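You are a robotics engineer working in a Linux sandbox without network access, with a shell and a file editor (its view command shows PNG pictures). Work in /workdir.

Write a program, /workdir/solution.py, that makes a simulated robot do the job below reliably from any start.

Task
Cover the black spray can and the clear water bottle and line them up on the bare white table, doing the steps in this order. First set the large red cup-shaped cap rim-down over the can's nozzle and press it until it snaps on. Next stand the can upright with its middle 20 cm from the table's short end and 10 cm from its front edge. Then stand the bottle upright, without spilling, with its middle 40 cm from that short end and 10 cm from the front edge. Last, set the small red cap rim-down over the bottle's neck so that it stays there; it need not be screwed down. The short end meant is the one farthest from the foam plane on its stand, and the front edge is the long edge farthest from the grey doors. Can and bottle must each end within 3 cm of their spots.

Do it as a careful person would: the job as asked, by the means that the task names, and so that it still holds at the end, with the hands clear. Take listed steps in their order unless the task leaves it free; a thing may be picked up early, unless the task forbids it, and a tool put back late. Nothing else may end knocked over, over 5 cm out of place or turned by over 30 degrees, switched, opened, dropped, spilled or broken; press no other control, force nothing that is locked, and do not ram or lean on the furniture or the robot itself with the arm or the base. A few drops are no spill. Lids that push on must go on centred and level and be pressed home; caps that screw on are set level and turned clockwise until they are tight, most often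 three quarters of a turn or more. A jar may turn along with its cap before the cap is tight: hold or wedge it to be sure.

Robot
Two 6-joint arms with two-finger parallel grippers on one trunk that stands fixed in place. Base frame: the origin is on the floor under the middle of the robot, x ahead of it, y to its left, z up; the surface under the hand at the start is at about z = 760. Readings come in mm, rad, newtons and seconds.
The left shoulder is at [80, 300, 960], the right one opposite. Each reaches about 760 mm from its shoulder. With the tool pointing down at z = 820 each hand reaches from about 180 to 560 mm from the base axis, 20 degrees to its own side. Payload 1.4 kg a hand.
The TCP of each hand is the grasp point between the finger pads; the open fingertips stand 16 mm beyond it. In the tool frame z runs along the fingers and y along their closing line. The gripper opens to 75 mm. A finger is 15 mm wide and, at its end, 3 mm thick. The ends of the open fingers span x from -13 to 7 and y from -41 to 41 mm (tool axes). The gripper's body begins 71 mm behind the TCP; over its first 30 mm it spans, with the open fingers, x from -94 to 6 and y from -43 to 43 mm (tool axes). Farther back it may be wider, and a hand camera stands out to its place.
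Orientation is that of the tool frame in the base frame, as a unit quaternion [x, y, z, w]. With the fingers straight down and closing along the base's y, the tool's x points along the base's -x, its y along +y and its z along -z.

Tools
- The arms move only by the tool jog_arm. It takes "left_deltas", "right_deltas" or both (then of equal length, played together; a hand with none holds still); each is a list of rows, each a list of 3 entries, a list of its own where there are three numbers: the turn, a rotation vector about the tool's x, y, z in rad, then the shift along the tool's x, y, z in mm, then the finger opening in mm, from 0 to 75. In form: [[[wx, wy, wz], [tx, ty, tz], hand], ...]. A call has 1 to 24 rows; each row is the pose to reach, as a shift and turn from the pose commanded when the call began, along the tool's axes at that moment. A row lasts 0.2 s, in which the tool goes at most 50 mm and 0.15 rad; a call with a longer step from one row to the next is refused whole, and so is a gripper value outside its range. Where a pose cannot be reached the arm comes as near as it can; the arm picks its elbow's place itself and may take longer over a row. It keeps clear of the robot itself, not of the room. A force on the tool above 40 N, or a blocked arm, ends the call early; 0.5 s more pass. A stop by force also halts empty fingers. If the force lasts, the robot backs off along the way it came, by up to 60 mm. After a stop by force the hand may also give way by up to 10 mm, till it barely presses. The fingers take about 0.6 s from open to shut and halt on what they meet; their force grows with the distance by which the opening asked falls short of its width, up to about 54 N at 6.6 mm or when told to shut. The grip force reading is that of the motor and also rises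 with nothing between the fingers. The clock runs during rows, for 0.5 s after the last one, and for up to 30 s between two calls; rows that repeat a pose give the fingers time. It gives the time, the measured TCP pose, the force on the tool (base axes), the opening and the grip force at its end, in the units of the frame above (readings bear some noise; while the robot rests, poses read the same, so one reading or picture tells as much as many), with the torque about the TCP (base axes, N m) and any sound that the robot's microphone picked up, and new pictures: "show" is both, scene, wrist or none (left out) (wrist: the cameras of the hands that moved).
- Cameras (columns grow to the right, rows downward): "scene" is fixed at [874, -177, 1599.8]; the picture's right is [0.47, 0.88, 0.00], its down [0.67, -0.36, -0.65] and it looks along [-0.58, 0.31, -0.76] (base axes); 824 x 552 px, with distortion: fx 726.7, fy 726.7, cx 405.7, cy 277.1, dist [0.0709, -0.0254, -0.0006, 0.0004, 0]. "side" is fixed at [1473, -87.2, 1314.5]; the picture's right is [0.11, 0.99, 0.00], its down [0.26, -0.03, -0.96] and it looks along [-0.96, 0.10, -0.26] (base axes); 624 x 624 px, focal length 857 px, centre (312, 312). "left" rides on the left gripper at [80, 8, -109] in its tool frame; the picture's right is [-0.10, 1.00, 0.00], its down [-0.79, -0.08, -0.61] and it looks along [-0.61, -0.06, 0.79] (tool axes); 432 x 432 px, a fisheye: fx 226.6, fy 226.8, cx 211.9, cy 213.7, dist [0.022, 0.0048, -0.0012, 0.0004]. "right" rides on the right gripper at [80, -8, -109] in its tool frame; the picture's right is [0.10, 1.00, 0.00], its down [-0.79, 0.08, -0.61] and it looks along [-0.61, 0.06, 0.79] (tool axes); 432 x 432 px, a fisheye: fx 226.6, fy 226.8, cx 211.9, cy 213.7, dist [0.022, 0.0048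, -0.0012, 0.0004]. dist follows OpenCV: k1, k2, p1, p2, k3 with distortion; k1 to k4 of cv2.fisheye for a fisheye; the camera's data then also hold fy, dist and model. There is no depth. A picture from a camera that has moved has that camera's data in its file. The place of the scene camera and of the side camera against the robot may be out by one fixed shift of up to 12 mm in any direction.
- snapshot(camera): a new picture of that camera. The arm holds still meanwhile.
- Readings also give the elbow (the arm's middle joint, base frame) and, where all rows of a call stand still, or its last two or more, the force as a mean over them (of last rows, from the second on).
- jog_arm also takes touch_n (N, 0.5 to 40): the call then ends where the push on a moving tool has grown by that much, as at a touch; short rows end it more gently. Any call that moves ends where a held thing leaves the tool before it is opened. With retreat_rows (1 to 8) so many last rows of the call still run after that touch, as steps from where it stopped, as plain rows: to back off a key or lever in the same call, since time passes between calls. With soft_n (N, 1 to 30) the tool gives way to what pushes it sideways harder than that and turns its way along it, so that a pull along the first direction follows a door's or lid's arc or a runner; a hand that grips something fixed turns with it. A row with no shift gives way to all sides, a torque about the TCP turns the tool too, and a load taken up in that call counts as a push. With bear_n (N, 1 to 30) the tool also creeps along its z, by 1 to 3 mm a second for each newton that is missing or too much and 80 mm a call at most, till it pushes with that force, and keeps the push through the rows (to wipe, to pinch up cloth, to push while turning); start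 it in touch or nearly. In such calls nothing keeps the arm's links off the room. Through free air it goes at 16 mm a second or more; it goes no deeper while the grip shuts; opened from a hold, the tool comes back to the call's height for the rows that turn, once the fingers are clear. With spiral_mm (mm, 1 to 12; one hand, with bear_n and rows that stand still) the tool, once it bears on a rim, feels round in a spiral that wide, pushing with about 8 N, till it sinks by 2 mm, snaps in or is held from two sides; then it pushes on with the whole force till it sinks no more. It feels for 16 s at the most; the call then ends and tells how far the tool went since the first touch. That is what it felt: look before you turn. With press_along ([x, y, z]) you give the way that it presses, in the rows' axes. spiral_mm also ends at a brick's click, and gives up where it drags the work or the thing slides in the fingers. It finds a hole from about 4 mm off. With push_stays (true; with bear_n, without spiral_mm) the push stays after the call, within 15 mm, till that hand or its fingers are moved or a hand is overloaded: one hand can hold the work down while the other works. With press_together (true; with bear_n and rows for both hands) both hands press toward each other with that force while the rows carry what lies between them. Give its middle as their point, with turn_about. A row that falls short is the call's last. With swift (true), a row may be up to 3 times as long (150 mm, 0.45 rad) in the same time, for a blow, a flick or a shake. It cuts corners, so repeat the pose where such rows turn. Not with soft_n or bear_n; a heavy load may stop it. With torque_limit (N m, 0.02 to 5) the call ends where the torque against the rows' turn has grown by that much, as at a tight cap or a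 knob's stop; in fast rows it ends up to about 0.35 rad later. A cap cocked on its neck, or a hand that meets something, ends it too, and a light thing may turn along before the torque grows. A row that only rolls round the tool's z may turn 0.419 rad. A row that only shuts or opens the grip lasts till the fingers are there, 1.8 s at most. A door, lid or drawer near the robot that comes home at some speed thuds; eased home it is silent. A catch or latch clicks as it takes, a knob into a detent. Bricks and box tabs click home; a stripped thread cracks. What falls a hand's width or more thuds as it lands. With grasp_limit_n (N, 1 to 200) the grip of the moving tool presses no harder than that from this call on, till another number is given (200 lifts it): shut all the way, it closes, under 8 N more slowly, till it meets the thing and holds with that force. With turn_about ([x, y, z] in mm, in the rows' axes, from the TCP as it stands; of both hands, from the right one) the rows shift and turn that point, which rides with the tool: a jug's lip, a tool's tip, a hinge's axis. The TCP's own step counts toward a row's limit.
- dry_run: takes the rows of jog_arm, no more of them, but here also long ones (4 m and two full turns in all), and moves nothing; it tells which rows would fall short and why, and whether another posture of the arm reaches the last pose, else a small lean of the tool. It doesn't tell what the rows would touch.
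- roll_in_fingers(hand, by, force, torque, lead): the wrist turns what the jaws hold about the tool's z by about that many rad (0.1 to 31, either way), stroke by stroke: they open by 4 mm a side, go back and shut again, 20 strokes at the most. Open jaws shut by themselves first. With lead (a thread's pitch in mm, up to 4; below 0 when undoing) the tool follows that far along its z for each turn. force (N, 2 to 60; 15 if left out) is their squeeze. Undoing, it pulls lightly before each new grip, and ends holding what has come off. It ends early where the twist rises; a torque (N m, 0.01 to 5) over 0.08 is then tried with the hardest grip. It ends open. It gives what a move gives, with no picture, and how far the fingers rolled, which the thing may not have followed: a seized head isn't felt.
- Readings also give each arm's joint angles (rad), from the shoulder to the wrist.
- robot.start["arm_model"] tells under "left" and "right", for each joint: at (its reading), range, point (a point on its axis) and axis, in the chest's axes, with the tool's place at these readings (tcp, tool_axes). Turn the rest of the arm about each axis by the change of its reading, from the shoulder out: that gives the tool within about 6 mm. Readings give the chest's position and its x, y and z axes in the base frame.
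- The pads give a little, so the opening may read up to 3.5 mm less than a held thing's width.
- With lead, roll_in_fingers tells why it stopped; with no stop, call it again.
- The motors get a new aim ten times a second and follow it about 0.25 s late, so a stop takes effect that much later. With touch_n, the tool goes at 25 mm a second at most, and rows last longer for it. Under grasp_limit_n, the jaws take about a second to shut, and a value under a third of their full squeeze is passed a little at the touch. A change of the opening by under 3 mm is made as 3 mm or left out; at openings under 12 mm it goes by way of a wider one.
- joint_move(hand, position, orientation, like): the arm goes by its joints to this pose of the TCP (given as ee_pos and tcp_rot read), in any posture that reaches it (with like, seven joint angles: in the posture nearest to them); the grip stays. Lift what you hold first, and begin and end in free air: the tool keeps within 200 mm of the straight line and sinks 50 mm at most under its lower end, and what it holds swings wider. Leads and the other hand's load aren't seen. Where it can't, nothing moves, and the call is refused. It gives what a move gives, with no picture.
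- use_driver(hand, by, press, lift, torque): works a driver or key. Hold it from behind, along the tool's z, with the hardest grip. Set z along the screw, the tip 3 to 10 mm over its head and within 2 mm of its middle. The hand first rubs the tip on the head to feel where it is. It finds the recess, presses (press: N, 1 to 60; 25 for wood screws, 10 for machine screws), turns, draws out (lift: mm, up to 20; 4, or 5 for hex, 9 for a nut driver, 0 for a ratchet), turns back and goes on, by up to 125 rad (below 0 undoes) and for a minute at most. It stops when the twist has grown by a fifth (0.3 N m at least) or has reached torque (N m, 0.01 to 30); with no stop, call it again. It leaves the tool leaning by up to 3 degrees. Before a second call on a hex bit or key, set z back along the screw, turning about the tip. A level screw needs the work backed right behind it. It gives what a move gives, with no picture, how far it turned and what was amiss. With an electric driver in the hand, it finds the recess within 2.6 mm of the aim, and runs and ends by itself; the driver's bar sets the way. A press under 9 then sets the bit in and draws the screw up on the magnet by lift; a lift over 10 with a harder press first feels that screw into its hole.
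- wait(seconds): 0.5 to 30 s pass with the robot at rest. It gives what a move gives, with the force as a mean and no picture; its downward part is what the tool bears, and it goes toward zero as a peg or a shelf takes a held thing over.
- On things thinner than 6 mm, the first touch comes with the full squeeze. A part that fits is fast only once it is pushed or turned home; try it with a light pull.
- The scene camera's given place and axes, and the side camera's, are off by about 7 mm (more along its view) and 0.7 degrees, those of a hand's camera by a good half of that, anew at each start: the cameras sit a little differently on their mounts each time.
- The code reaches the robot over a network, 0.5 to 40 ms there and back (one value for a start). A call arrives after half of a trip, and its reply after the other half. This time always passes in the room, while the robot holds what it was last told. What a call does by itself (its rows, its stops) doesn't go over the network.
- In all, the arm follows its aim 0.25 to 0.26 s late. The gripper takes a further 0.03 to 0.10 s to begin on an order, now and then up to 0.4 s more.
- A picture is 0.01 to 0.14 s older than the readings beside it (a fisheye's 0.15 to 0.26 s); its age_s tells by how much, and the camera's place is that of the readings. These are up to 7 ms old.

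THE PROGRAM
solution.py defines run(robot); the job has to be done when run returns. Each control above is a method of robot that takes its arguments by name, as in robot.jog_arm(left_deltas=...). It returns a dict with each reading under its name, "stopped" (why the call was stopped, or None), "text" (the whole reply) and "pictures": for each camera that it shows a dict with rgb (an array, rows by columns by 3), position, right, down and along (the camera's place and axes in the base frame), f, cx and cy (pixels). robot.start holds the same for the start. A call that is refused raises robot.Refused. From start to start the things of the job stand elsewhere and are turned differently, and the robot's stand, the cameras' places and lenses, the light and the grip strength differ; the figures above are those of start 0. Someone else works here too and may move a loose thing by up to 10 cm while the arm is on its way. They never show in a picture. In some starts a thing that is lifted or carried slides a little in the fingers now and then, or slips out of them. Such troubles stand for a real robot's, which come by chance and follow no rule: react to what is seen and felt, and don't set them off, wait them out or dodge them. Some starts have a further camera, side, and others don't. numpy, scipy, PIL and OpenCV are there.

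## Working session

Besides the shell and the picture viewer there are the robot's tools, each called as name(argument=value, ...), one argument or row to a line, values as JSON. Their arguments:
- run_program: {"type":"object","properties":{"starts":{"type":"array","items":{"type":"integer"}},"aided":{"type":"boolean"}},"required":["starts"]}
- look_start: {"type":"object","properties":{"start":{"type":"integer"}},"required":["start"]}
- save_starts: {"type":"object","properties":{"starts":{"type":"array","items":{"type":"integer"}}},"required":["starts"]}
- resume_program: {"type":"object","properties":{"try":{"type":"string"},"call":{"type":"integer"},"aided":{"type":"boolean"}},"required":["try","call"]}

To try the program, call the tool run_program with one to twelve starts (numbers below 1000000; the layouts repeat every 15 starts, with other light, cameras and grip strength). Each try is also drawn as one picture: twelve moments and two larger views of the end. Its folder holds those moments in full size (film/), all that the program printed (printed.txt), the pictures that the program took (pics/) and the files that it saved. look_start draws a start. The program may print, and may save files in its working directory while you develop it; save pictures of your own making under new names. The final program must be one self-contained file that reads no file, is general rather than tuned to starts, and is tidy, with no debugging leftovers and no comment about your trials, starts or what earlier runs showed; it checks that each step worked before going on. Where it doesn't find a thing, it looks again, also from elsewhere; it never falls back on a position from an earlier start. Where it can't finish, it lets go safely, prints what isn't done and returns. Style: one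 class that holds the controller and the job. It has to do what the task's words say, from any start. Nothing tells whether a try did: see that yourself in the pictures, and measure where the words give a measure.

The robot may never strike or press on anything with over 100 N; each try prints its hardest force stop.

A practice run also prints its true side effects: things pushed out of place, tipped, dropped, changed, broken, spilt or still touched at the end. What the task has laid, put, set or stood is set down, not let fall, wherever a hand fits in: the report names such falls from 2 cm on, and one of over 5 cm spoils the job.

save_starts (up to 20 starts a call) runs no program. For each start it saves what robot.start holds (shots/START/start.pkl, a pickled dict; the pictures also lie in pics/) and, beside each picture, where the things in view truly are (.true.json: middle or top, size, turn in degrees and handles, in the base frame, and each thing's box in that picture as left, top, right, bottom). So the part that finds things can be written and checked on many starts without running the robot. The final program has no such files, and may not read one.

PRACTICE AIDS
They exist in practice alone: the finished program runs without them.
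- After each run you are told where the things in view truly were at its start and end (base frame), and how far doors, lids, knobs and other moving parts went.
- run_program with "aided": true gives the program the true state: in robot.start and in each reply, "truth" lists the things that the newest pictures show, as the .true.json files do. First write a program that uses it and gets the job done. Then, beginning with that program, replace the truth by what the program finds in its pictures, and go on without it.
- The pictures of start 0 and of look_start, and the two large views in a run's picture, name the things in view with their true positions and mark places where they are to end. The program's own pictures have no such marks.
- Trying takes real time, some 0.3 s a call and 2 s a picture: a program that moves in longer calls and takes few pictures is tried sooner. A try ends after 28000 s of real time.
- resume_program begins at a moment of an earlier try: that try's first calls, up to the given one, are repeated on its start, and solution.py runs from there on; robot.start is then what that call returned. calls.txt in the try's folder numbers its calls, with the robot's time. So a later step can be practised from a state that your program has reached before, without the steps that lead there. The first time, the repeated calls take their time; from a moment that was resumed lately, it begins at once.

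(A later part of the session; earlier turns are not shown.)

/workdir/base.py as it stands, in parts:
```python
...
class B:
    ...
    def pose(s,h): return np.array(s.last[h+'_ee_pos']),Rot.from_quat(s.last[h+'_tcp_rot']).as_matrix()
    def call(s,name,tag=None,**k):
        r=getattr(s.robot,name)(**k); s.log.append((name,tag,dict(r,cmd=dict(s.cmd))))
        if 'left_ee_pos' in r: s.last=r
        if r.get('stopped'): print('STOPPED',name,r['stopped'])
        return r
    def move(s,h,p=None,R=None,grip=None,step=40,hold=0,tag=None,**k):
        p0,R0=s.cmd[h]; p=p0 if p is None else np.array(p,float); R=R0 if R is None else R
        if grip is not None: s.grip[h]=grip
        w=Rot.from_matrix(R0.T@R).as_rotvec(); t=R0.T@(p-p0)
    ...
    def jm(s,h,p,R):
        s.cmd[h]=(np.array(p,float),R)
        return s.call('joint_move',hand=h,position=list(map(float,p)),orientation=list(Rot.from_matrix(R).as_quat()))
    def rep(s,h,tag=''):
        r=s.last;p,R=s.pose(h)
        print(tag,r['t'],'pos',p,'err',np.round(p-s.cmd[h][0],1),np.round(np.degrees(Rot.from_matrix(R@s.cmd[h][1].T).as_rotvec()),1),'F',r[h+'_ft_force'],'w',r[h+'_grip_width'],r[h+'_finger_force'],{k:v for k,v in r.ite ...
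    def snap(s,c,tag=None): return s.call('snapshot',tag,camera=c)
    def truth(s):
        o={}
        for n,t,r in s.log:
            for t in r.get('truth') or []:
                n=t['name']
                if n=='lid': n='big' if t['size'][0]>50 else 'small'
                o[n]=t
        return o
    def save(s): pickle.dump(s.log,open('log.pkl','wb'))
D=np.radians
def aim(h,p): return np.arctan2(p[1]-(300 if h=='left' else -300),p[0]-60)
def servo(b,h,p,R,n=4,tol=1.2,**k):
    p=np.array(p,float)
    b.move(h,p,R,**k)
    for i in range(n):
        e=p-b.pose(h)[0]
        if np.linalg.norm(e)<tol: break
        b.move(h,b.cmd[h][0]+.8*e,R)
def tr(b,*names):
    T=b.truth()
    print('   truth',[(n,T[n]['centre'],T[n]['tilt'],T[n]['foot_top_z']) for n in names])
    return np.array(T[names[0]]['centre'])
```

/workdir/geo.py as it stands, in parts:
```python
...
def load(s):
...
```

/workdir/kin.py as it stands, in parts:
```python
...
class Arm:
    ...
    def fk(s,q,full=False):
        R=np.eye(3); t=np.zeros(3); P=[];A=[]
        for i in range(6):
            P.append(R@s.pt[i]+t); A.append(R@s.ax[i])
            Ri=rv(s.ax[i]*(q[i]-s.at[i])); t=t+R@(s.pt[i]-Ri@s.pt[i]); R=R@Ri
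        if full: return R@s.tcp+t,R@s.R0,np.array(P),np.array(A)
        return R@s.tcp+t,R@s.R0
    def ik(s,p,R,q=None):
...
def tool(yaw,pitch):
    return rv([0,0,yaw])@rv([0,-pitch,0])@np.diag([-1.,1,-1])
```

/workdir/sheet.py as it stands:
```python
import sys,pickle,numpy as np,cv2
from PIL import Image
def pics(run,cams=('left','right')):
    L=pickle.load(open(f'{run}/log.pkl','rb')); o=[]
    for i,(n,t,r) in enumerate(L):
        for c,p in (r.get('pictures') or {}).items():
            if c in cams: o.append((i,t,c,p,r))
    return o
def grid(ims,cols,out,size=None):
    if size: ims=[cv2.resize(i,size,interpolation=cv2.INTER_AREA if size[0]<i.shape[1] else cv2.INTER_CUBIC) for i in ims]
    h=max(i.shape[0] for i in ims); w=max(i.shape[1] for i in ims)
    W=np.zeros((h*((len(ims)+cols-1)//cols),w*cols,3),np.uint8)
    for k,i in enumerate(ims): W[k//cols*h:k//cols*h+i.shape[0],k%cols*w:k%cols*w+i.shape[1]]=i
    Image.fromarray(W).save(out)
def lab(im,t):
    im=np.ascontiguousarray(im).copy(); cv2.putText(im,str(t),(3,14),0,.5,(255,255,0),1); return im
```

```bash
cd /workdir; head -24 runs/005_start0/printed.txt | cut -c1-170; python - <<'E'
from sheet import *
P={p[1]:p[3]['rgb'] for p in pics('runs/005_start0')}
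grid([lab(P[t][::-1,::-1],t) for t in ['at','closed','over2','d5','d8','d11','d15','open']],4,'v/a.png')
E
```

```text
pre 3.0 pos [410.1 325.3 844.5] err [ 0.8 -0.5  1.8] [ 0.  -0.3 -0. ] F [-0.1, -1.1, 2.2] w 75.0 0.0 {}
at 5.2 pos [459.9 328.9 795.3] err [-4.7 -0.3  1.9] [ 0.   0.4 -0. ] F [-3.7, -0.9, 1.7] w 75.0 0.0 {}
   truth [('big', [460.0, 329.0, 786.0], 0, [760.0, 811.0])]
closed 8.0 pos [463.  329.3 796.9] err [-1.6  0.1  3.5] [-0.1 -0.2 -0.1] F [-0.4, -0.7, 1.3] w 59.8 16.1 {}
   truth [('big', [461.0, 328.0, 786.0], 0, [760.0, 812.0])]
lift 10.1 pos [460.4 328.  989.5] err [  0.4  -1.  -10.5] [-0.1  0.8 -0.2] F [0.7, 0.0, -2.0] w 59.5 16.1 {}
   truth [('big', [457.0, 328.0, 978.0], 1, [952.0, 1004.0])]
over 13.9 pos [506.1 102.3 984.5] err [-2.1  1.6 -0. ] [0.1 0.3 0.2] F [-2.9, 2.3, -1.1] w 64.3 22.0 {}
   truth [('big', [501.0, 103.0, 972.0], 1, [946.0, 998.0]), ('spray can', [506.0, 103.0, 849.0], 0, [760.0, 939.0])]
over 16.1 pos [510.6 103.  985. ] err [-4.6  1.  -0.6] [0.  0.1 0.3] F [-4.9, 2.6, -1.3] w 64.3 21.9 {}
   truth [('big', [505.0, 102.0, 972.0], 1, [946.0, 998.0]), ('spray can', [506.0, 103.0, 849.0], 0, [760.0, 939.0])]
d0 17.2 pos [512.1 102.1 983.7] err [-3.1  0.1  3.1] [-0.1  0.1  0.3] F [-1.1, 0.3, 0.4] w 64.3 21.8 {}
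   truth [('big', [507.0, 102.0, 971.0], 1, [945.0, 997.0]), ('spray can', [506.0, 103.0, 849.0], 0, [760.0, 939.0])]
d1 18.4 pos [513.4 101.5 982.2] err [-1.8 -0.5  6.6] [-0.3 -0.4  0.3] F [-0.4, 0.6, 1.8] w 64.3 22.0 {}
   truth [('big', [508.0, 101.0, 969.0], 0, [944.0, 995.0]), ('spray can', [506.0, 103.0, 849.0], 0, [760.0, 939.0])]
d2 19.5 pos [514.  101.2 976.3] err [-1.2 -0.8  5.7] [-0.2 -0.4  0.3] F [0.6, -0.4, 1.8] w 64.3 21.5 {}
   truth [('big', [509.0, 101.0, 964.0], 0, [938.0, 990.0]), ('spray can', [506.0, 103.0, 849.0], 0, [760.0, 939.0])]
d3 20.6 pos [514.7 101.4 971.3] err [-0.5 -0.6  5.7] [-0.2 -0.4  0.4] F [-0.2, -0.8, 1.0] w 64.3 22.3 {}
   truth [('big', [510.0, 100.0, 959.0], 0, [933.0, 984.0]), ('spray can', [506.0, 103.0, 849.0], 0, [760.0, 939.0])]
d4 21.7 pos [514.7 101.2 965.2] err [-0.5 -0.8  4.6] [-0.2 -0.3  0.3] F [1.1, -0.4, 1.9] w 64.3 21.6 {}
   truth [('big', [510.0, 101.0, 953.0], 0, [927.0, 979.0]), ('spray can', [506.0, 103.0, 849.0], 0, [760.0, 939.0])]
d5 22.9 pos [514.5 101.2 960.4] err [-0.7 -0.8  4.8] [-0.2 -0.4  0.4] F [0.1, -0.8, 1.6] w 64.3 22.3 {}
   truth [('big', [509.0, 101.0, 948.0], 0, [922.0, 974.0]), ('spray can', [506.0, 103.0, 849.0], 0, [760.0, 939.0])]
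d6 24.0 pos [514.6 101.2 955.7] err [-0.6 -0.8  5.1] [-0.2 -0.4  0.4] F [0.0, -0.6, 1.5] w 64.3 21.6 {}
```

View /workdir/v/a.png

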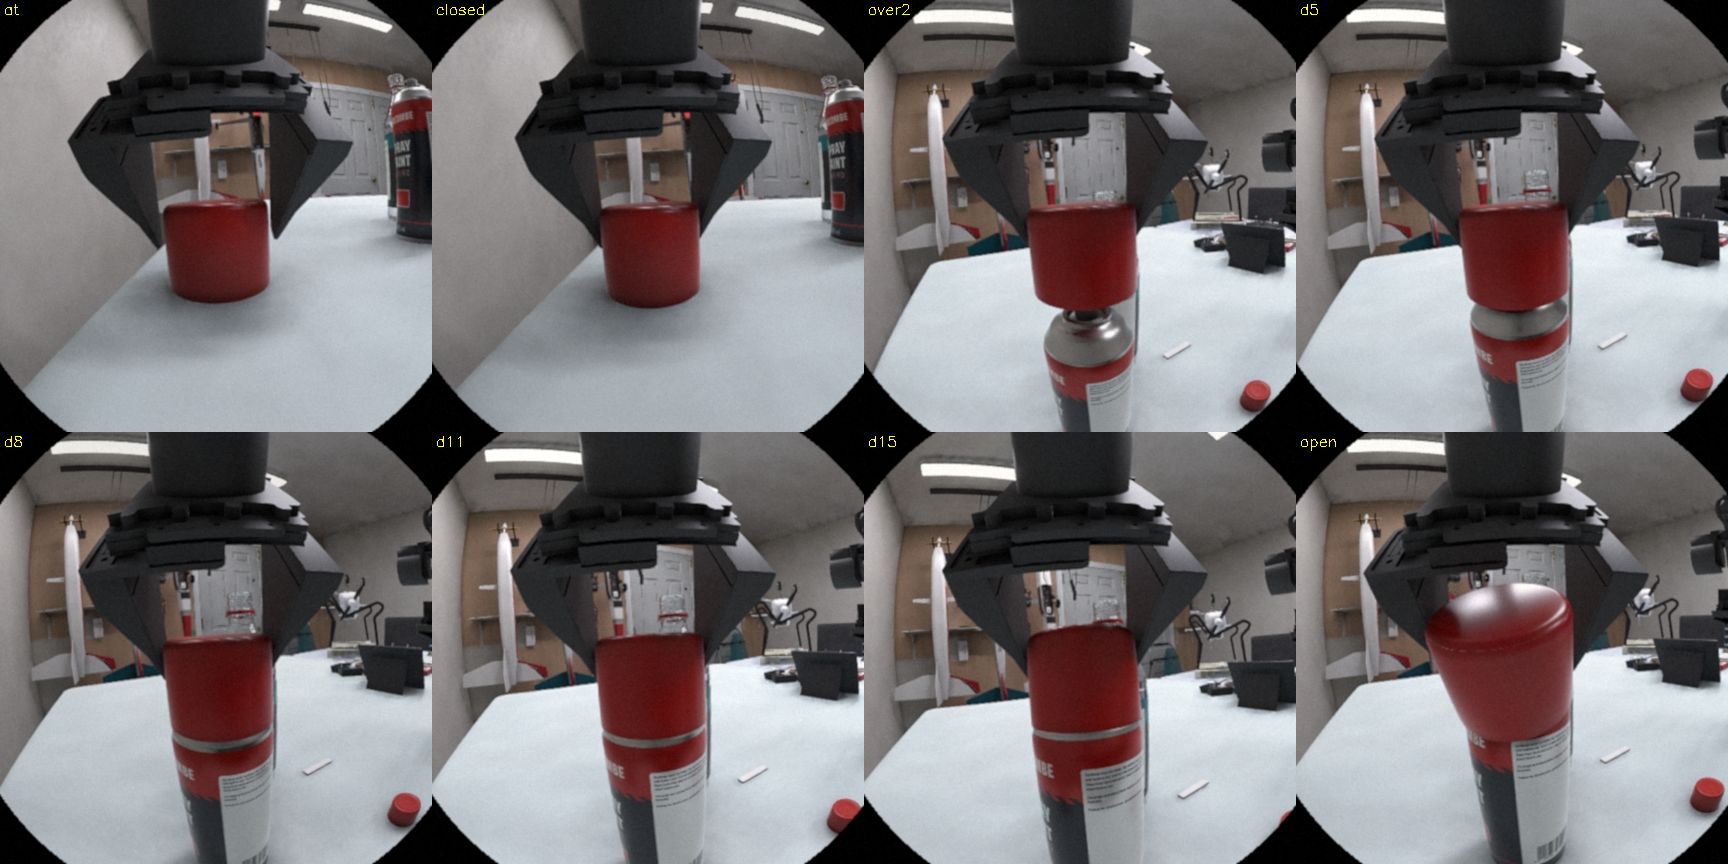

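```bash
cd /workdir; python - <<'E'
from kin import *; import pickle
np.set_printoptions(precision=3,suppress=True,linewidth=160)
rows=[]
for run in ['004_start0','005_start0']:
    L=pickle.load(open(f'runs/{run}/log.pkl','rb'))
    for h in('left','right'):
        a=Arm(L[0][2]['arm_model'][h])
        for n,t,r in L[3:]:
            if n!='jog_arm' or h+' joints allow a turn about the tool\'s z of' not in r: continue
            q=np.array(r[h+'_joint angles'])[[0,1,3,4,5,6]]
            p,R,P,A=a.fk(q,True)
            pm=np.array(r[h+'_ee_pos']);Rm=Rot.from_quat(r[h+'_tcp_rot']).as_matrix()
            qm,_=a.ik(pm,Rm,q); qc,e=a.ik(*r['cmd'][h],q)
            F=np.array(r[h+'_ft_force']);M=np.array(r[h+'_wrist_torque'])
            tau=np.cross(A,p-P)@F/1000+A@M
            rows.append(np.r_[qm-qc,tau,p-pm,np.degrees(Rot.from_matrix(R@Rm.T).as_rotvec())])
rows=np.array(rows)
print('fk err',np.abs(rows[:,12:]).max(0),rows[:,12:].std(0))
for j in range(6):
    k=np.polyfit(rows[:,j],rows[:,6+j],1); print(j,k,'res',np.std(np.polyval(k,rows[:,j])-rows[:,6+j]),'dq range',np.percentile(rows[:,j],[3,20,80,97]))
print(rows[-12:,:12])
E
```

```text
fk err [0.57  0.672 0.922 0.132 0.167 0.19 ] [0.225 0.294 0.379 0.047 0.071 0.073]
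0 [-1.525  0.079] res 0.27732184098348267 dq range [-0.006 -0.002  0.004  0.007]
1 [46.91  -0.098] res 0.9468229775664407 dq range [-0.042 -0.017  0.003  0.017]
2 [60.191  0.058] res 1.0037695585490822 dq range [-0.028 -0.014  0.01   0.022]
3 [-0.738  0.087] res 0.7822778709708672 dq range [-0.029 -0.003  0.01   0.018]
4 [ 0.863 -0.022] res 0.0974825701719574 dq range [-0.005 -0.002  0.006  0.009]
5 [2.308 0.02 ] res 0.046862858807344365 dq range [-0.004 -0.001  0.008  0.009]
[[ 0.004 -0.01  -0.003  0.005  0.007  0.008  0.183 -0.662 -0.588 -0.205 -0.028  0.088]
 [ 0.004 -0.012  0.003  0.     0.007  0.008 -0.016 -0.607 -0.425 -0.095  0.015  0.001]
 [ 0.003 -0.015 -0.005  0.01   0.007  0.008  0.312 -1.943 -1.503 -0.462 -0.059  0.052]
 [ 0.003 -0.02  -0.009  0.01   0.006  0.007  0.496 -2.046 -1.285 -0.223 -0.131  0.091]
 [ 0.003 -0.026 -0.011  0.003  0.005  0.008  0.77  -1.829 -1.297 -0.313 -0.226  0.06 ]
 [ 0.003 -0.03  -0.017 -0.001  0.004  0.008  0.003 -2.655 -1.887 -0.516 -0.015  0.064]
 [ 0.003 -0.036 -0.016 -0.018  0.004  0.008  0.089 -2.927 -2.37  -0.786 -0.024  0.063]
 [ 0.004 -0.042 -0.02  -0.022  0.005  0.007 -0.581 -3.356 -2.335 -0.623  0.188 -0.047]
 [ 0.004 -0.042 -0.027 -0.035  0.005  0.009  0.096 -3.481 -2.457 -0.726 -0.036  0.052]
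 [ 0.003 -0.046 -0.03  -0.047  0.006  0.008  0.55  -3.328 -2.156 -0.588 -0.186  0.082]
 [ 0.001 -0.012  0.002 -0.003 -0.001  0.001  0.277 -0.52   0.418  0.461 -0.075  0.076]
 [ 0.003  0.014 -0.024  0.002 -0.004  0.001 -0.092 -0.254 -1.289 -0.975  0.05  -0.003]]
```

```bash
cd /workdir; cat >> base.py <<'E'
K=np.array([80,80,80,10,10,10.])
def qof(b,h): return np.array(b.last[h+'_joint angles'])[[0,1,3,4,5,6]]
def loaded(b,h,p,R,F):
    a=b.arm[h]; q,e=a.ik(p,R,qof(b,h)); pp,RR,P,A=a.fk(q,True)
    return a.fk(q+np.cross(A,pp-P)@F/1000/K)
E
cat > exp.py <<'E'
def run(robot):
    b=B(robot); T=b.truth(); h='left'
    can=np.array(T['spray can']['centre']); bot=np.array(T['water bottle']['centre']); big=np.array(T['big']['centre']); sm=np.array(T['small']['centre'])
    b.jm('left',[400,300,950],tool(0,D(20)))
    pit=D(45); R=tool(aim(h,big),pit); g=np.r_[big[:2],795]
    servo(b,h,g-70*R[:,2],R)
    servo(b,h,g,R,step=15); b.snap(h,'at'); b.rep(h,'at'); tr(b,'big')
    b.move(h,grip=0,grasp_limit_n=20,hold=3); b.rep(h,'closed')
    b.move(h,np.r_[big[:2],1000],hold=2); b.rep(h,'lift')
    R=tool(aim(h,can),pit); p=np.r_[can[:2],985]
    servo(b,h,p,R); b.snap(h,'over'); b.rep(h,'over'); c=tr(b,'big','spray can')
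    p=b.pose(h)[0]+np.r_[can[:2]-c[:2],0]
    p[2]-=c[2]-936
    b.move(h,p,R,step=10,hold=2,show='wrist',tag='on'); b.rep(h,'on'); c=tr(b,'big','spray can')
    p[2]-=3
    for f in range(3,40,3):
        b.move(h,*loaded(b,h,p,R,np.array([0,0,-f])),show='wrist',tag=f'f{f}',hold=2); b.rep(h,f'f{f}'); c=tr(b,'big','spray can')
        if b.last['stopped'] or c[2]<932 or b.truth()['spray can']['tilt']>4: break
    print(b.last['text'])
    b.snap('side')
    p=b.pose(h)[0]
    b.move(h,p,R,step=15,hold=3,show='wrist',tag='unload'); b.rep(h,'unload'); tr(b,'big','spray can')
    b.move(h,p+[0,0,30],R,step=10,hold=3,show='wrist',tag='lift'); b.rep(h,'lift'); tr(b,'big','spray can')
    b.move(h,p,R,step=10,hold=3,show='wrist',tag='down'); b.rep(h,'down'); tr(b,'big','spray can')
    b.move(h,grip=75,hold=3,show='wrist',tag='open'); b.rep(h,'open'); tr(b,'big','spray can')
    b.move(h,b.cmd[h][0]-60*R[:,2],show='wrist',tag='back',hold=2); b.rep(h,'back'); tr(b,'big','spray can')
    b.save()
E
cat kin.py base.py exp.py > solution.py
```

```text
(no output)
```

run_program(
  starts=[0],
  aided=true,
)

```text
start 0: the program ran to its end; ended at 32 s after 26 calls; force stops 0; side effects: none; picture: runs/006_start0/film.png
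truly, at the start (base frame, mm): spray can middle [506.0, 103.0, 849.0], turned 165.0 degrees; work table top [825.0, -513.0, 760.0], turned -90.0 degrees; water bottle middle [610.0, 18.0, 881.0], turned 0.0 degrees; lid middle [420.0, -61.0, 771.0], turned -90.0 degrees; lid middle [460.0, 329.0, 786.0], turned -90.0 degrees; glue spreader middle [560.0, -71.0, 762.0], turned -94.0 degrees; tablet leg middle [636.0, -489.0, 806.0], turned to -0.1 degrees (shut -45.0, open 0.0); tablet middle [636.0, -528.0, 826.0], turned 0.0 degrees
truly, at the end (base frame, mm): spray can middle [572.0, 76.0, 849.0], turned 162.0 degrees; work table top [825.0, -513.0, 760.0], turned -90.0 degrees; water bottle middle [612.0, 17.0, 881.0], turned -1.0 degrees; lid middle [420.0, -61.0, 771.0], turned -90.0 degrees; lid middle [572.0, 76.0, 933.0], turned -124.0 degrees; glue spreader middle [560.0, -71.0, 762.0], turned -94.0 degrees; tablet leg middle [636.0, -489.0, 806.0], turned to -0.1 degrees (shut -45.0, open 0.0); tablet middle [636.0, -528.0, 826.0], turned 0.0 degrees
truly, parts that move: tablet leg turns from -45 (shut) to 0 (open) degrees: -0.1 at the start, -0.1 to -0.1 on the way, -0.1 at the end
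 blocked; the commanded pose is now the measured one', 'stops so far': 1, 'stopped in row 3 (left hand)': 'the arm was blocked; the commanded pose is now the measured one'}
   truth [('big', [508.0, 102.0, 933.0], 0, [907.0, 959.0]), ('spray can', [509.0, 102.0, 850.0], 0, [760.0, 939.0])]
t: 23.2
left_ee_pos: [512.5, 101.4, 945.3]
left_tcp_rot: [0.188, 0.902, -0.08, 0.381]
left_ft_force: [-0.3, 0.8, 0.3]
left_mean force: [-1.07, 0.27, 15.72]
left_wrist_torque: [-0.01, 0.0, 0.02]
left_grip_width: 64.3
left_finger_force: 21.9
left_joint angles: [0.414, 0.342, 0.0, 1.726, 0.274, 1.571, 0.002]
left_elbow: [159.9, 256.1, 1209.0]
right_ee_pos: [396.2, -298.6, 884.1]
right_tcp_rot: [-0.003, 1.0, 0.004, -0.002]
right_ft_force: [0.3, 0.7, 0.8]
right_mean force: [0.17, 0.14, -0.22]
right_wrist_torque: [0.01, -0.03, 0.01]
right_grip_width: 75.0
right_finger_force: 0.1
right_joint angles: [0.002, 0.468, 0.0, 1.63, 1.047, 1.562, -0.003]
right_elbow: [198.9, -300.1, 1196.0]
left joints allow a turn about the tool's z of: [2.094, -2.094]
chest position: [0.0, -0.0, 959.7]
chest axes: [[1.0, 0.0, 0.0], [0.0, 1.0, 0.0], [0.0, 0.0, 1.0]]
stops so far: 1
stopped in row 3 (left hand): the arm was blocked; the commanded pose is now the measured one
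unload 26.1 pos [ 534.    92.8 1015.9] err [21.5 -8.6 70.6] [ -5.9 -13.7   0. ] F [1.6, -1.8, -5.4] w 64.3 22.0 {'stops so far': 1}
   truth [('big', [531.0, 91.0, 1002.0], 14, [967.0, 1036.0]), ('spray can', [549.0, 83.0, 920.0], 14, [825.0, 1016.0])]
lift 27.9 pos [ 525.8   96.8 1043.3] err [13.3 -4.6 68. ] [ -6.2 -14.5   0.1] F [0.2, 0.1, -6.9] w 64.3 21.5 {'stops so far': 1}
   truth [('big', [523.0, 95.0, 1029.0], 15, [995.0, 1064.0]), ('spray can', [543.0, 87.0, 948.0], 15, [853.0, 1044.0])]
down 29.6 pos [ 534.2   92.6 1030. ] err [21.7 -8.8 84.7] [ -6.6 -15.3   0.1] F [-0.1, -0.1, -1.7] w 64.3 21.2 {'stops so far': 1}
   truth [('big', [531.0, 91.0, 1016.0], 14, [982.0, 1051.0]), ('spray can', [550.0, 84.0, 935.0], 14, [840.0, 1030.0])]
open 31.1 pos [ 545.5   87.4 1047.2] err [ 33.  -14.  101.9] [ -8.6 -19.9   0.1] F [-0.3, -0.6, -3.1] w 75.0 0.1 {'stops so far': 1}
   truth [('big', [572.0, 76.0, 933.0], 0, [907.0, 959.0]), ('spray can', [572.0, 76.0, 849.0], 0, [760.0, 939.0])]
back 32.4 pos [ 500.3  107.1 1088.5] err [ 26.6 -11.4 100.8] [ -9.9 -22.9   0.1] F [2.7, -0.7, 1.6] w 75.0 0.1 {'stops so far': 1}
   truth [('big', [572.0, 76.0, 933.0], 0, [907.0, 959.0]), ('spray can', [572.0, 76.0, 849.0], 0, [760.0, 939.0])]
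```

```bash
cd /workdir; grep -v "^left_\|^right_\|^chest" runs/006_start0/printed.txt | cut -c1-170 | head -24
```

```text
at 5.2 pos [459.9 328.9 795.3] err [-4.7 -0.3  1.9] [ 0.   0.4 -0. ] F [-3.7, -0.9, 1.7] w 75.0 0.0 {}
   truth [('big', [460.0, 329.0, 786.0], 0, [760.0, 811.0])]
closed 8.0 pos [463.  329.4 796.9] err [-1.6  0.2  3.5] [-0.1 -0.2  0. ] F [-0.1, -0.9, 1.1] w 59.8 16.2 {}
lift 10.1 pos [459.9 329.1 989.7] err [ -0.1   0.1 -10.3] [-0.1  0.7  0. ] F [-3.1, -1.0, -4.1] w 59.8 16.3 {}
over 14.2 pos [505.7 102.4 985.2] err [0.9 0.5 6.9] [ 0.  -0.2  0.1] F [-1.5, 1.5, 0.7] w 61.7 31.9 {}
   truth [('big', [501.0, 103.0, 973.0], 1, [946.0, 999.0]), ('spray can', [506.0, 103.0, 849.0], 0, [760.0, 939.0])]
on 15.9 pos [509.8 102.  953.1] err [-0.9 -0.4  4.9] [ 0.  -0.3  0.1] F [-1.7, 1.5, 1.0] w 64.4 22.0 {}
   truth [('big', [505.0, 101.0, 940.0], 1, [914.0, 967.0]), ('spray can', [506.0, 103.0, 849.0], 0, [760.0, 939.0])]
f3 17.1 pos [510.1 103.6 945.9] err [11.2 -4.  19.8] [-1.8 -3.9  0.2] F [2.8, -1.5, 6.1] w 64.4 21.8 {}
   truth [('big', [506.0, 103.0, 934.0], 0, [908.0, 960.0]), ('spray can', [506.0, 103.0, 849.0], 0, [760.0, 939.0])]
f6 18.2 pos [509.3 103.5 945.1] err [23.1 -9.7 37. ] [-3.3 -7.8  0.1] F [-1.5, 0.3, 5.1] w 64.4 22.1 {}
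   truth [('big', [506.0, 103.0, 934.0], 1, [908.0, 960.0]), ('spray can', [506.0, 103.0, 849.0], 0, [760.0, 939.0])]
f9 19.3 pos [508.6 103.  944.3] err [ 35.9 -16.1  52.9] [ -5.1 -11.4   0.1] F [0.5, -0.5, 9.2] w 64.4 21.8 {}
   truth [('big', [505.0, 103.0, 934.0], 0, [908.0, 960.0]), ('spray can', [506.0, 103.0, 849.0], 0, [760.0, 939.0])]
f12 20.4 pos [506.8 102.3 942.5] err [ 48.3 -23.   66.6] [ -6.6 -14.9  -0.2] F [0.8, 0.8, 11.6] w 64.4 21.8 {}
   truth [('big', [505.0, 103.0, 934.0], 0, [908.0, 960.0]), ('spray can', [506.0, 103.0, 849.0], 0, [760.0, 939.0])]
f15 21.6 pos [506.8 103.3 940.8] err [ 63.2 -28.5  79.2] [ -8.2 -18.5  -0.1] F [0.4, -0.2, 12.8] w 64.4 21.7 {'heard': 'snap'}
   truth [('big', [506.0, 103.0, 933.0], 0, [907.0, 959.0]), ('spray can', [506.0, 103.0, 849.0], 0, [760.0, 939.0])]
STOPPED jog_arm stopped in row 3 (left hand): the arm was blocked; the commanded pose is now the measured one
f18 23.2 pos [512.5 101.4 945.3] err [ 84.2 -37.2  96.6] [-10.5 -23.9   0.3] F [-0.3, 0.8, 0.3] w 64.3 21.9 {'stopped': 'stopped in row 3 (left hand): the arm was blocked
   truth [('big', [508.0, 102.0, 933.0], 0, [907.0, 959.0]), ('spray can', [509.0, 102.0, 850.0], 0, [760.0, 939.0])]
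t: 23.2
left joints allow a turn about the tool's z of: [2.094, -2.094]
stops so far: 1
```

```bash
cd /workdir; python - <<'E'
s=open('base.py').read()
s=s.replace("""        if r.get('stopped'): print('STOPPED',name,r['stopped'])
""","""        if r.get('stopped'):
            print('STOPPED',name,r['stopped'])
            for h in s.cmd:
                if h+'_deltas' in k: s.cmd[h]=s.pose(h)
""").replace("if not k.startswith(('left_','right_','chest',","if not k.startswith(('stop','left_','right_','chest',")
open('base.py','w').write(s)
E
cat > exp.py <<'E'
def run(robot):
    b=B(robot); T=b.truth(); h='left'
    can=np.array(T['spray can']['centre']); bot=np.array(T['water bottle']['centre']); big=np.array(T['big']['centre']); sm=np.array(T['small']['centre'])
    b.jm('left',[400,300,950],tool(0,D(20)))
    pit=D(55); R=tool(aim(h,big),pit); g=np.r_[big[:2],797]
    servo(b,h,g-70*R[:,2],R)
    servo(b,h,g,R,step=15); b.snap(h,'at'); b.rep(h,'at'); tr(b,'big')
    b.move(h,grip=0,grasp_limit_n=20,hold=3); b.rep(h,'closed')
    b.move(h,np.r_[big[:2],1000],hold=2); b.rep(h,'lift')
    R=tool(aim(h,can),pit); p=np.r_[can[:2],985]
    servo(b,h,p,R); b.snap(h,'over'); b.rep(h,'over'); c=tr(b,'big','spray can')
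    p=b.pose(h)[0]+np.r_[can[:2]-c[:2],0]
    p[2]-=c[2]-934
    b.move(h,p,R,step=10,hold=2,show='wrist',tag='on'); b.rep(h,'on'); c=tr(b,'big','spray can')
    print(len(b.log)-1)
    p[2]-=3
    if T['spray can']['centre'][1]<100:
      for f in (4,8,12,16,20):
        b.move(h,*loaded(b,h,p,R,np.array([0,0,-f])),show='wrist',tag=f'f{f}',hold=0); b.rep(h,f'f{f}'); c=tr(b,'big','spray can')
        if b.last['stopped'] or b.last.get('heard') or b.truth()['spray can']['tilt']>4: break
    else:
      for f in (5,10,16):
        b.move(h,hold=12,bear_n=f,press_along=list(b.cmd[h][1].T@[0,0,-1]),show='wrist',tag=f'f{f}');b.rep(h,f'f{f}'); c=tr(b,'big','spray can')
        print(b.last.get('left_mean force'))
        if b.last['stopped'] or b.last.get('heard') or b.truth()['spray can']['tilt']>4: break
    b.save()
E
cat kin.py base.py exp.py > solution.py
```

```text
(no output)
```

run_program(
  starts=[10,5],
  aided=true,
)

```text
start 10: the program ran to its end; ended at 25 s after 24 calls; force stops 0; side effects: spray paint/cap is still touched; picture: runs/007_start10/film.png
truly, at the start (base frame, mm): spray can middle [662.0, 57.0, 849.0], turned 104.0 degrees; work table top [875.0, -613.0, 760.0], turned -90.0 degrees; water bottle middle [637.0, -40.0, 881.0], turned -91.0 degrees; lid middle [633.0, -240.0, 771.0], turned -90.0 degrees; lid middle [673.0, 150.0, 786.0], turned -90.0 degrees; glue spreader middle [773.0, -250.0, 762.0], turned -94.0 degrees; tablet leg middle [686.0, -589.0, 806.0], turned to -0.1 degrees (shut -45.0, open 0.0); tablet middle [686.0, -628.0, 826.0], turned 0.0 degrees
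truly, at the end (base frame, mm): spray can middle [665.0, 58.0, 849.0], turned 100.0 degrees; water bottle middle [637.0, -40.0, 881.0], turned -91.0 degrees; lid middle [633.0, -240.0, 771.0], turned -90.0 degrees; lid middle [668.0, 54.0, 939.0], turned -101.0 degrees; glue spreader middle [773.0, -250.0, 762.0], turned -94.0 degrees; tablet leg middle [686.0, -589.0, 806.0], turned to -0.1 degrees (shut -45.0, open 0.0); tablet middle [686.0, -628.0, 826.0], turned 0.0 degrees
truly, parts that move: tablet leg turns from -45 (shut) to 0 (open) degrees: -0.1 at the start, -0.1 to -0.1 on the way, -0.1 at the end
at 10.6 pos [672.  151.2 794.7] err [ 4.8  1.7 10.6] [-0.5 -1.2  0.5] F [1.4, 0.8, 2.0] w 75.0 0.0 {}
   truth [('big', [673.0, 150.0, 786.0], 0, [760.0, 811.0])]
closed 12.4 pos [671.9 152.2 794.3] err [ 4.7  2.7 10.2] [-0.3 -1.2  0.7] F [-2.9, 1.8, 2.1] w 60.6 17.4 {}
lift 14.5 pos [674.7 151.5 997.7] err [ 1.7  1.5 -2.3] [0.  0.1 0.6] F [-5.1, 2.3, -1.9] w 60.6 17.3 {}
over 19.0 pos [661.5  56.  986.5] err [-2.1 -0.8 -2.3] [-0.1 -0.2  0.1] F [-13.0, 5.0, -4.3] w 64.2 22.5 {}
   truth [('big', [663.0, 56.0, 974.0], 5, [945.0, 1003.0]), ('spray can', [665.0, 58.0, 849.0], 0, [760.0, 939.0])]
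on 21.0 pos [663.4  56.1 949. ] err [ 2.9 -0.9  2.5] [-0.3 -0.7  0.2] F [4.7, -2.3, 1.4] w 64.2 22.3 {}
   truth [('big', [664.0, 55.0, 936.0], 5, [907.0, 965.0]), ('spray can', [665.0, 58.0, 849.0], 0, [760.0, 939.0])]
21
f4 21.9 pos [663.   55.9 945.5] err [19.2 -7.9 41.2] [-2.9 -7.   0.2] F [5.6, -1.7, 6.2] w 64.2 22.3 {}
   truth [('big', [664.0, 56.0, 935.0], 5, [906.0, 964.0]), ('spray can', [665.0, 58.0, 849.0], 0, [760.0, 939.0])]
f8 23.1 pos [661.6  56.8 943.2] err [ 37.3 -14.9  75.3] [ -5.7 -13.    0.5] F [-7.2, 2.8, 5.3] w 64.2 22.3 {}
   truth [('big', [664.0, 56.0, 935.0], 5, [906.0, 963.0]), ('spray can', [665.0, 58.0, 849.0], 0, [760.0, 939.0])]
STOPPED jog_arm stopped in row 2 (left hand): the arm was blocked; the commanded pose is now the measured one
f12 24.8 pos [667.6  54.1 952.1] err [0. 0. 0.] [0. 0. 0.] F [-1.3, -0.2, 1.3] w 64.2 22.7 {}
   truth [('big', [669.0, 54.0, 940.0], 4, [911.0, 969.0]), ('spray can', [665.0, 58.0, 849.0], 0, [760.0, 939.0])]

start 5: the program ran to its end; ended at 23 s after 17 calls; force stops 0; side effects: spray paint/cap is still touched; picture: runs/007_start5/film.png
truly, at the start (base frame, mm): spray can middle [670.0, 121.0, 849.0], turned -137.0 degrees; work table top [825.0, -513.0, 760.0], turned -90.0 degrees; water bottle middle [693.0, 5.0, 881.0], turned 93.0 degrees; lid middle [549.0, -140.0, 771.0], turned -90.0 degrees; lid middle [589.0, 250.0, 786.0], turned -90.0 degrees; tablet leg middle [636.0, -489.0, 806.0], turned to -0.1 degrees (shut -45.0, open 0.0); tablet middle [636.0, -528.0, 826.0], turned 0.0 degrees; glue spreader middle [689.0, -150.0, 762.0], turned -94.0 degrees
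truly, at the end (base frame, mm): spray can middle [678.0, 119.0, 852.0], turned -136.0 degrees; work table top [825.0, -513.0, 760.0], turned -90.0 degrees; water bottle middle [693.0, 5.0, 881.0], turned 93.0 degrees; lid middle [549.0, -140.0, 771.0], turned -90.0 degrees; lid middle [685.0, 117.0, 936.0], turned -98.0 degrees; tablet leg middle [636.0, -489.0, 806.0], turned to -0.1 degrees (shut -45.0, open 0.0); glue spreader middle [689.0, -150.0, 762.0], turned -94.0 degrees; tablet middle [636.0, -528.0, 826.0], turned 0.0 degrees
truly, parts that move: tablet leg turns from -45 (shut) to 0 (open) degrees: -0.1 at the start, -0.1 to -0.1 on the way, -0.1 at the end
at 5.8 pos [588.1 250.7 797.2] err [-1.9  1.6  2.7] [-0.   0.3  0.2] F [-4.2, 1.1, 1.9] w 75.0 0.0 {}
   truth [('big', [589.0, 250.0, 786.0], 0, [760.0, 811.0])]
closed 8.2 pos [590.2 249.8 797.9] err [0.2 0.7 3.4] [-0.  -0.2  0.2] F [-7.6, 2.2, 3.0] w 59.2 16.9 {}
lift 10.4 pos [587.9 250.9 990. ] err [ -1.1   0.9 -10. ] [0.1 0.9 0.3] F [-1.0, 0.9, -1.6] w 59.2 16.5 {}
over 15.4 pos [671.4 120.7 985. ] err [0.  1.5 3.8] [-0.1 -0.2  0.1] F [5.6, -1.1, 2.6] w 64.2 23.8 {}
   truth [('big', [671.0, 125.0, 968.0], 2, [940.0, 995.0]), ('spray can', [670.0, 121.0, 849.0], 0, [760.0, 939.0])]
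on 17.1 pos [670.4 119.3 955.5] err [0.  2.6 4.5] [-0.1 -0.1 -0.1] F [1.3, 0.0, 1.1] w 64.2 23.5 {}
   truth [('big', [671.0, 124.0, 938.0], 2, [911.0, 966.0]), ('spray can', [670.0, 121.0, 849.0], 0, [760.0, 939.0])]
15
f5 20.3 pos [677.8 115.8 951.4] err [ 7.4 -0.9  0.4] [-1.1 -3.  -0.1] F [3.3, -0.7, 4.9] w 64.2 23.8 {}
   truth [('big', [677.0, 119.0, 935.0], 1, [909.0, 962.0]), ('spray can', [674.0, 120.0, 850.0], 2, [759.0, 941.0])]
[4.29, -0.87, 4.62]
f10 23.4 pos [688.2 112.1 949. ] err [17.8 -4.6 -2. ] [-2.5 -7.8 -0.1] F [-2.6, 0.0, 6.8] w 64.2 23.4 {}
   truth [('big', [685.0, 117.0, 936.0], 5, [907.0, 965.0]), ('spray can', [678.0, 119.0, 852.0], 5, [759.0, 944.0])]
[1.48, -0.31, 6.76]
```

```bash
cd /workdir; ls runs; cat runs/007*/printed.txt runs/008*/printed.txt | cut -c1-250
```

```text
002_start3
003_start0
004_start0
005_start0
006_start0
007_start10
007_start5
at 10.6 pos [672.  151.2 794.7] err [ 4.8  1.7 10.6] [-0.5 -1.2  0.5] F [1.4, 0.8, 2.0] w 75.0 0.0 {}
   truth [('big', [673.0, 150.0, 786.0], 0, [760.0, 811.0])]
closed 12.4 pos [671.9 152.2 794.3] err [ 4.7  2.7 10.2] [-0.3 -1.2  0.7] F [-2.9, 1.8, 2.1] w 60.6 17.4 {}
lift 14.5 pos [674.7 151.5 997.7] err [ 1.7  1.5 -2.3] [0.  0.1 0.6] F [-5.1, 2.3, -1.9] w 60.6 17.3 {}
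over 19.0 pos [661.5  56.  986.5] err [-2.1 -0.8 -2.3] [-0.1 -0.2  0.1] F [-13.0, 5.0, -4.3] w 64.2 22.5 {}
   truth [('big', [663.0, 56.0, 974.0], 5, [945.0, 1003.0]), ('spray can', [665.0, 58.0, 849.0], 0, [760.0, 939.0])]
on 21.0 pos [663.4  56.1 949. ] err [ 2.9 -0.9  2.5] [-0.3 -0.7  0.2] F [4.7, -2.3, 1.4] w 64.2 22.3 {}
   truth [('big', [664.0, 55.0, 936.0], 5, [907.0, 965.0]), ('spray can', [665.0, 58.0, 849.0], 0, [760.0, 939.0])]
21
f4 21.9 pos [663.   55.9 945.5] err [19.2 -7.9 41.2] [-2.9 -7.   0.2] F [5.6, -1.7, 6.2] w 64.2 22.3 {}
   truth [('big', [664.0, 56.0, 935.0], 5, [906.0, 964.0]), ('spray can', [665.0, 58.0, 849.0], 0, [760.0, 939.0])]
f8 23.1 pos [661.6  56.8 943.2] err [ 37.3 -14.9  75.3] [ -5.7 -13.    0.5] F [-7.2, 2.8, 5.3] w 64.2 22.3 {}
   truth [('big', [664.0, 56.0, 935.0], 5, [906.0, 963.0]), ('spray can', [665.0, 58.0, 849.0], 0, [760.0, 939.0])]
STOPPED jog_arm stopped in row 2 (left hand): the arm was blocked; the commanded pose is now the measured one
f12 24.8 pos [667.6  54.1 952.1] err [0. 0. 0.] [0. 0. 0.] F [-1.3, -0.2, 1.3] w 64.2 22.7 {}
   truth [('big', [669.0, 54.0, 940.0], 4, [911.0, 969.0]), ('spray can', [665.0, 58.0, 849.0], 0, [760.0, 939.0])]
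at 5.8 pos [588.1 250.7 797.2] err [-1.9  1.6  2.7] [-0.   0.3  0.2] F [-4.2, 1.1, 1.9] w 75.0 0.0 {}
   truth [('big', [589.0, 250.0, 786.0], 0, [760.0, 811.0])]
closed 8.2 pos [590.2 249.8 797.9] err [0.2 0.7 3.4] [-0.  -0.2  0.2] F [-7.6, 2.2, 3.0] w 59.2 16.9 {}
lift 10.4 pos [587.9 250.9 990. ] err [ -1.1   0.9 -10. ] [0.1 0.9 0.3] F [-1.0, 0.9, -1.6] w 59.2 16.5 {}
over 15.4 pos [671.4 120.7 985. ] err [0.  1.5 3.8] [-0.1 -0.2  0.1] F [5.6, -1.1, 2.6] w 64.2 23.8 {}
   truth [('big', [671.0, 125.0, 968.0], 2, [940.0, 995.0]), ('spray can', [670.0, 121.0, 849.0], 0, [760.0, 939.0])]
on 17.1 pos [670.4 119.3 955.5] err [0.  2.6 4.5] [-0.1 -0.1 -0.1] F [1.3, 0.0, 1.1] w 64.2 23.5 {}
   truth [('big', [671.0, 124.0, 938.0], 2, [911.0, 966.0]), ('spray can', [670.0, 121.0, 849.0], 0, [760.0, 939.0])]
15
f5 20.3 pos [677.8 115.8 951.4] err [ 7.4 -0.9  0.4] [-1.1 -3.  -0.1] F [3.3, -0.7, 4.9] w 64.2 23.8 {}
   truth [('big', [677.0, 119.0, 935.0], 1, [909.0, 962.0]), ('spray can', [674.0, 120.0, 850.0], 2, [759.0, 941.0])]
[4.29, -0.87, 4.62]
f10 23.4 pos [688.2 112.1 949. ] err [17.8 -4.6 -2. ] [-2.5 -7.8 -0.1] F [-2.6, 0.0, 6.8] w 64.2 23.4 {}
   truth [('big', [685.0, 117.0, 936.0], 5, [907.0, 965.0]), ('spray can', [678.0, 119.0, 852.0], 5, [759.0, 944.0])]
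[1.48, -0.31, 6.76]cat: 'runs/008*/printed.txt': No such file or directory
```

```bash
cd /workdir; cat > exp.py <<'E'
def run(robot):
    b=B(robot); T=b.truth(); h='right'
    can=np.array(T['spray can']['centre']); bot=np.array(T['water bottle']['centre']); big=np.array(T['big']['centre']); sm=np.array(T['small']['centre'])
    t=T['work table']['top']; goal=np.array([t[0]-465,t[1]+513,990.])
    b.jm(h,[400,-300,1000],tool(0,D(40)))
    pit=D(68); R=tool(aim(h,bot),pit); g=np.r_[bot[:2],990]
    servo(b,h,g-70*R[:,2],R)
    servo(b,h,g,R,step=15); b.snap(h,'at'); b.rep(h,'at'); tr(b,'water bottle')
    b.move(h,grip=0,hold=3,show='wrist',tag='closed'); b.rep(h,'closed'); tr(b,'water bottle')
    for f in range(1,12):
        b.move(h,*loaded(b,h,g+[0,0,10],R,np.array([0,0,f])),show='wrist',tag=f'f{f}',hold=2); b.rep(h,f'f{f}'); c=tr(b,'water bottle')
        if b.last['stopped'] or c[2]>886: break
    b.snap('side','lifted')
    for s in np.linspace(0,1,5)[1:]:
        p=g+(goal-g)*s+[0,0,15]; R=tool(aim(h,p),pit)
        b.move(h,*loaded(b,h,p,R,np.array([0,0,f])),show='wrist',tag=f's{s}',hold=2,step=15); b.rep(h,f's{s}'); c=tr(b,'water bottle')
        print('want',p,b.last['right_mean force'])
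    b.move(h,*loaded(b,h,goal,R,np.array([0,0,f-1])),hold=1,step=8)
    b.move(h,goal,R,step=10,show='wrist',tag='down',hold=2); b.rep(h,'down'); c=tr(b,'water bottle')
    b.move(h,grip=75,hold=3); b.move(h,goal-80*R[:,2],R,show='wrist',tag='back'); c=tr(b,'water bottle')
    b.save()
E
cat kin.py base.py exp.py > solution.py
```

```text
(no output)
```

run_program(
  starts=[4],
  aided=true,
)

```text
start 4: the program ran to its end; ended at 37 s after 30 calls; force stops 0; side effects: none; picture: runs/008_start4/film.png
truly, at the start (base frame, mm): spray can middle [650.0, 66.0, 849.0], turned -85.0 degrees; work table top [825.0, -563.0, 760.0], turned -90.0 degrees; water bottle middle [710.0, -66.0, 881.0], turned 129.0 degrees; lid middle [596.0, -190.0, 771.0], turned -90.0 degrees; lid middle [636.0, 200.0, 786.0], turned -90.0 degrees; tablet wake button middle [539.0, -584.0, 830.0], slid to -0.0 (shut 0.0, open 2.0); tablet leg middle [636.0, -539.0, 806.0], turned to -0.1 degrees (shut -45.0, open 0.0); tablet middle [636.0, -578.0, 826.0], turned 0.0 degrees; glue spreader middle [736.0, -200.0, 762.0], turned -94.0 degrees
truly, at the end (base frame, mm): spray can middle [650.0, 66.0, 849.0], turned -85.0 degrees; work table top [825.0, -563.0, 760.0], turned -90.0 degrees; water bottle middle [390.0, -46.0, 881.0], turned 147.0 degrees; lid middle [596.0, -190.0, 771.0], turned -90.0 degrees; lid middle [636.0, 200.0, 786.0], turned -90.0 degrees
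truly, parts that move: tablet wake button slides from 0 (shut) to 2 (open) mm: -0 at the start, -0 to -0 on the way, -0 at the end; tablet leg turns from -45 (shut) to 0 (open) degrees: -0.1 at the start, -0.1 to -0.1 on the way, -0.1 at the end
6.1 990.2] err [ -7.2  -1.9 -35.1] [-0.9  5.5 -0.1] F [1.3, -0.1, -3.1] w 28.3 50.0 {}
   truth [('water bottle', [707.0, -64.0, 882.0], 2, [760.0, 1005.0])]
f3 15.7 pos [707.7 -65.9 990.3] err [ -9.5  -2.5 -47.8] [-1.4  7.2  0. ] F [3.8, 1.1, -2.3] w 28.3 51.1 {}
   truth [('water bottle', [707.0, -64.0, 882.0], 2, [760.0, 1005.0])]
f4 16.8 pos [708.4 -64.4 990.5] err [-10.6  -1.6 -60.6] [-1.9  8.7 -0. ] F [-5.4, -3.0, -5.4] w 28.3 50.3 {}
   truth [('water bottle', [708.0, -63.0, 882.0], 2, [760.0, 1005.0])]
f5 17.9 pos [708.6 -65.1 991.4] err [-11.9  -2.9 -72.8] [-2.7 10.8  0.1] F [-7.1, -2.4, -7.6] w 28.3 49.8 {}
   truth [('water bottle', [707.0, -64.0, 882.0], 2, [759.0, 1005.0])]
f6 19.0 pos [708.6 -64.9 992. ] err [-13.   -3.1 -85.3] [-3.3 12.6  0. ] F [-1.8, -1.0, -7.0] w 28.1 49.3 {}
   truth [('water bottle', [707.0, -66.0, 883.0], 3, [759.0, 1006.0])]
f7 20.1 pos [709.5 -65.4 994.6] err [-13.   -3.9 -95.9] [-4.2 14.1  0.2] F [-1.9, 0.0, -8.0] w 28.1 48.8 {}
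   truth [('water bottle', [709.0, -67.0, 885.0], 4, [761.0, 1009.0])]
STOPPED jog_arm stopped in row 3 (right hand): the arm was blocked; the commanded pose is now the measured one
f8 21.7 pos [706.4 -65.4 990. ] err [0. 0. 0.] [0. 0. 0.] F [-4.1, -1.1, -1.5] w 27.6 46.8 {}
   truth [('water bottle', [708.0, -68.0, 883.0], 4, [759.0, 1007.0])]
s0.25 24.4 pos [ 627.6  -61.  1011.2] err [-11.2  -5.9 -87.2] [-4.5 12.2 -0.1] F [5.9, 2.7, -5.6] w 27.8 48.4 {}
   truth [('water bottle', [638.0, -62.0, 904.0], 7, [778.0, 1031.0])]
want [ 622.5  -62.  1005. ] [8.69, 2.73, -5.52]
s0.5 26.6 pos [ 541.3  -55.6 1007.7] err [-11.6  -6.7 -81.4] [-5.5 11.6  0.1] F [5.7, 1.9, -6.1] w 27.8 48.6 {}
   truth [('water bottle', [552.0, -55.0, 901.0], 7, [775.0, 1027.0])]
want [ 535.  -58. 1005.] [6.93, 3.25, -5.72]
s0.75 28.7 pos [ 452.5  -50.7 1009.6] err [-13.1  -8.2 -72. ] [-6.2  9.9  0.3] F [6.0, 3.6, -5.9] w 27.8 48.8 {}
   truth [('water bottle', [465.0, -47.0, 903.0], 8, [776.0, 1030.0])]
want [ 447.5  -54.  1005. ] [5.94, 2.85, -5.84]
s1.0 30.8 pos [ 365.5  -43.6 1006.1] err [-11.3  -7.6 -70.2] [-7.2  8.4  0.4] F [2.3, 1.6, -7.0] w 27.8 48.6 {}
   truth [('water bottle', [379.0, -37.0, 900.0], 8, [773.0, 1027.0])]
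want [ 360.  -50. 1005.] [3.26, 2.02, -7.57]
down 34.6 pos [363.4 -49.2 988.2] err [ 3.4  0.8 -1.8] [ 0.7 -1.9  0.4] F [-2.7, -1.9, 2.1] w 27.8 48.6 {}
   truth [('water bottle', [375.0, -42.0, 884.0], 7, [757.0, 1011.0])]
   truth [('water bottle', [390.0, -46.0, 881.0], 0, [760.0, 1003.0])]
```

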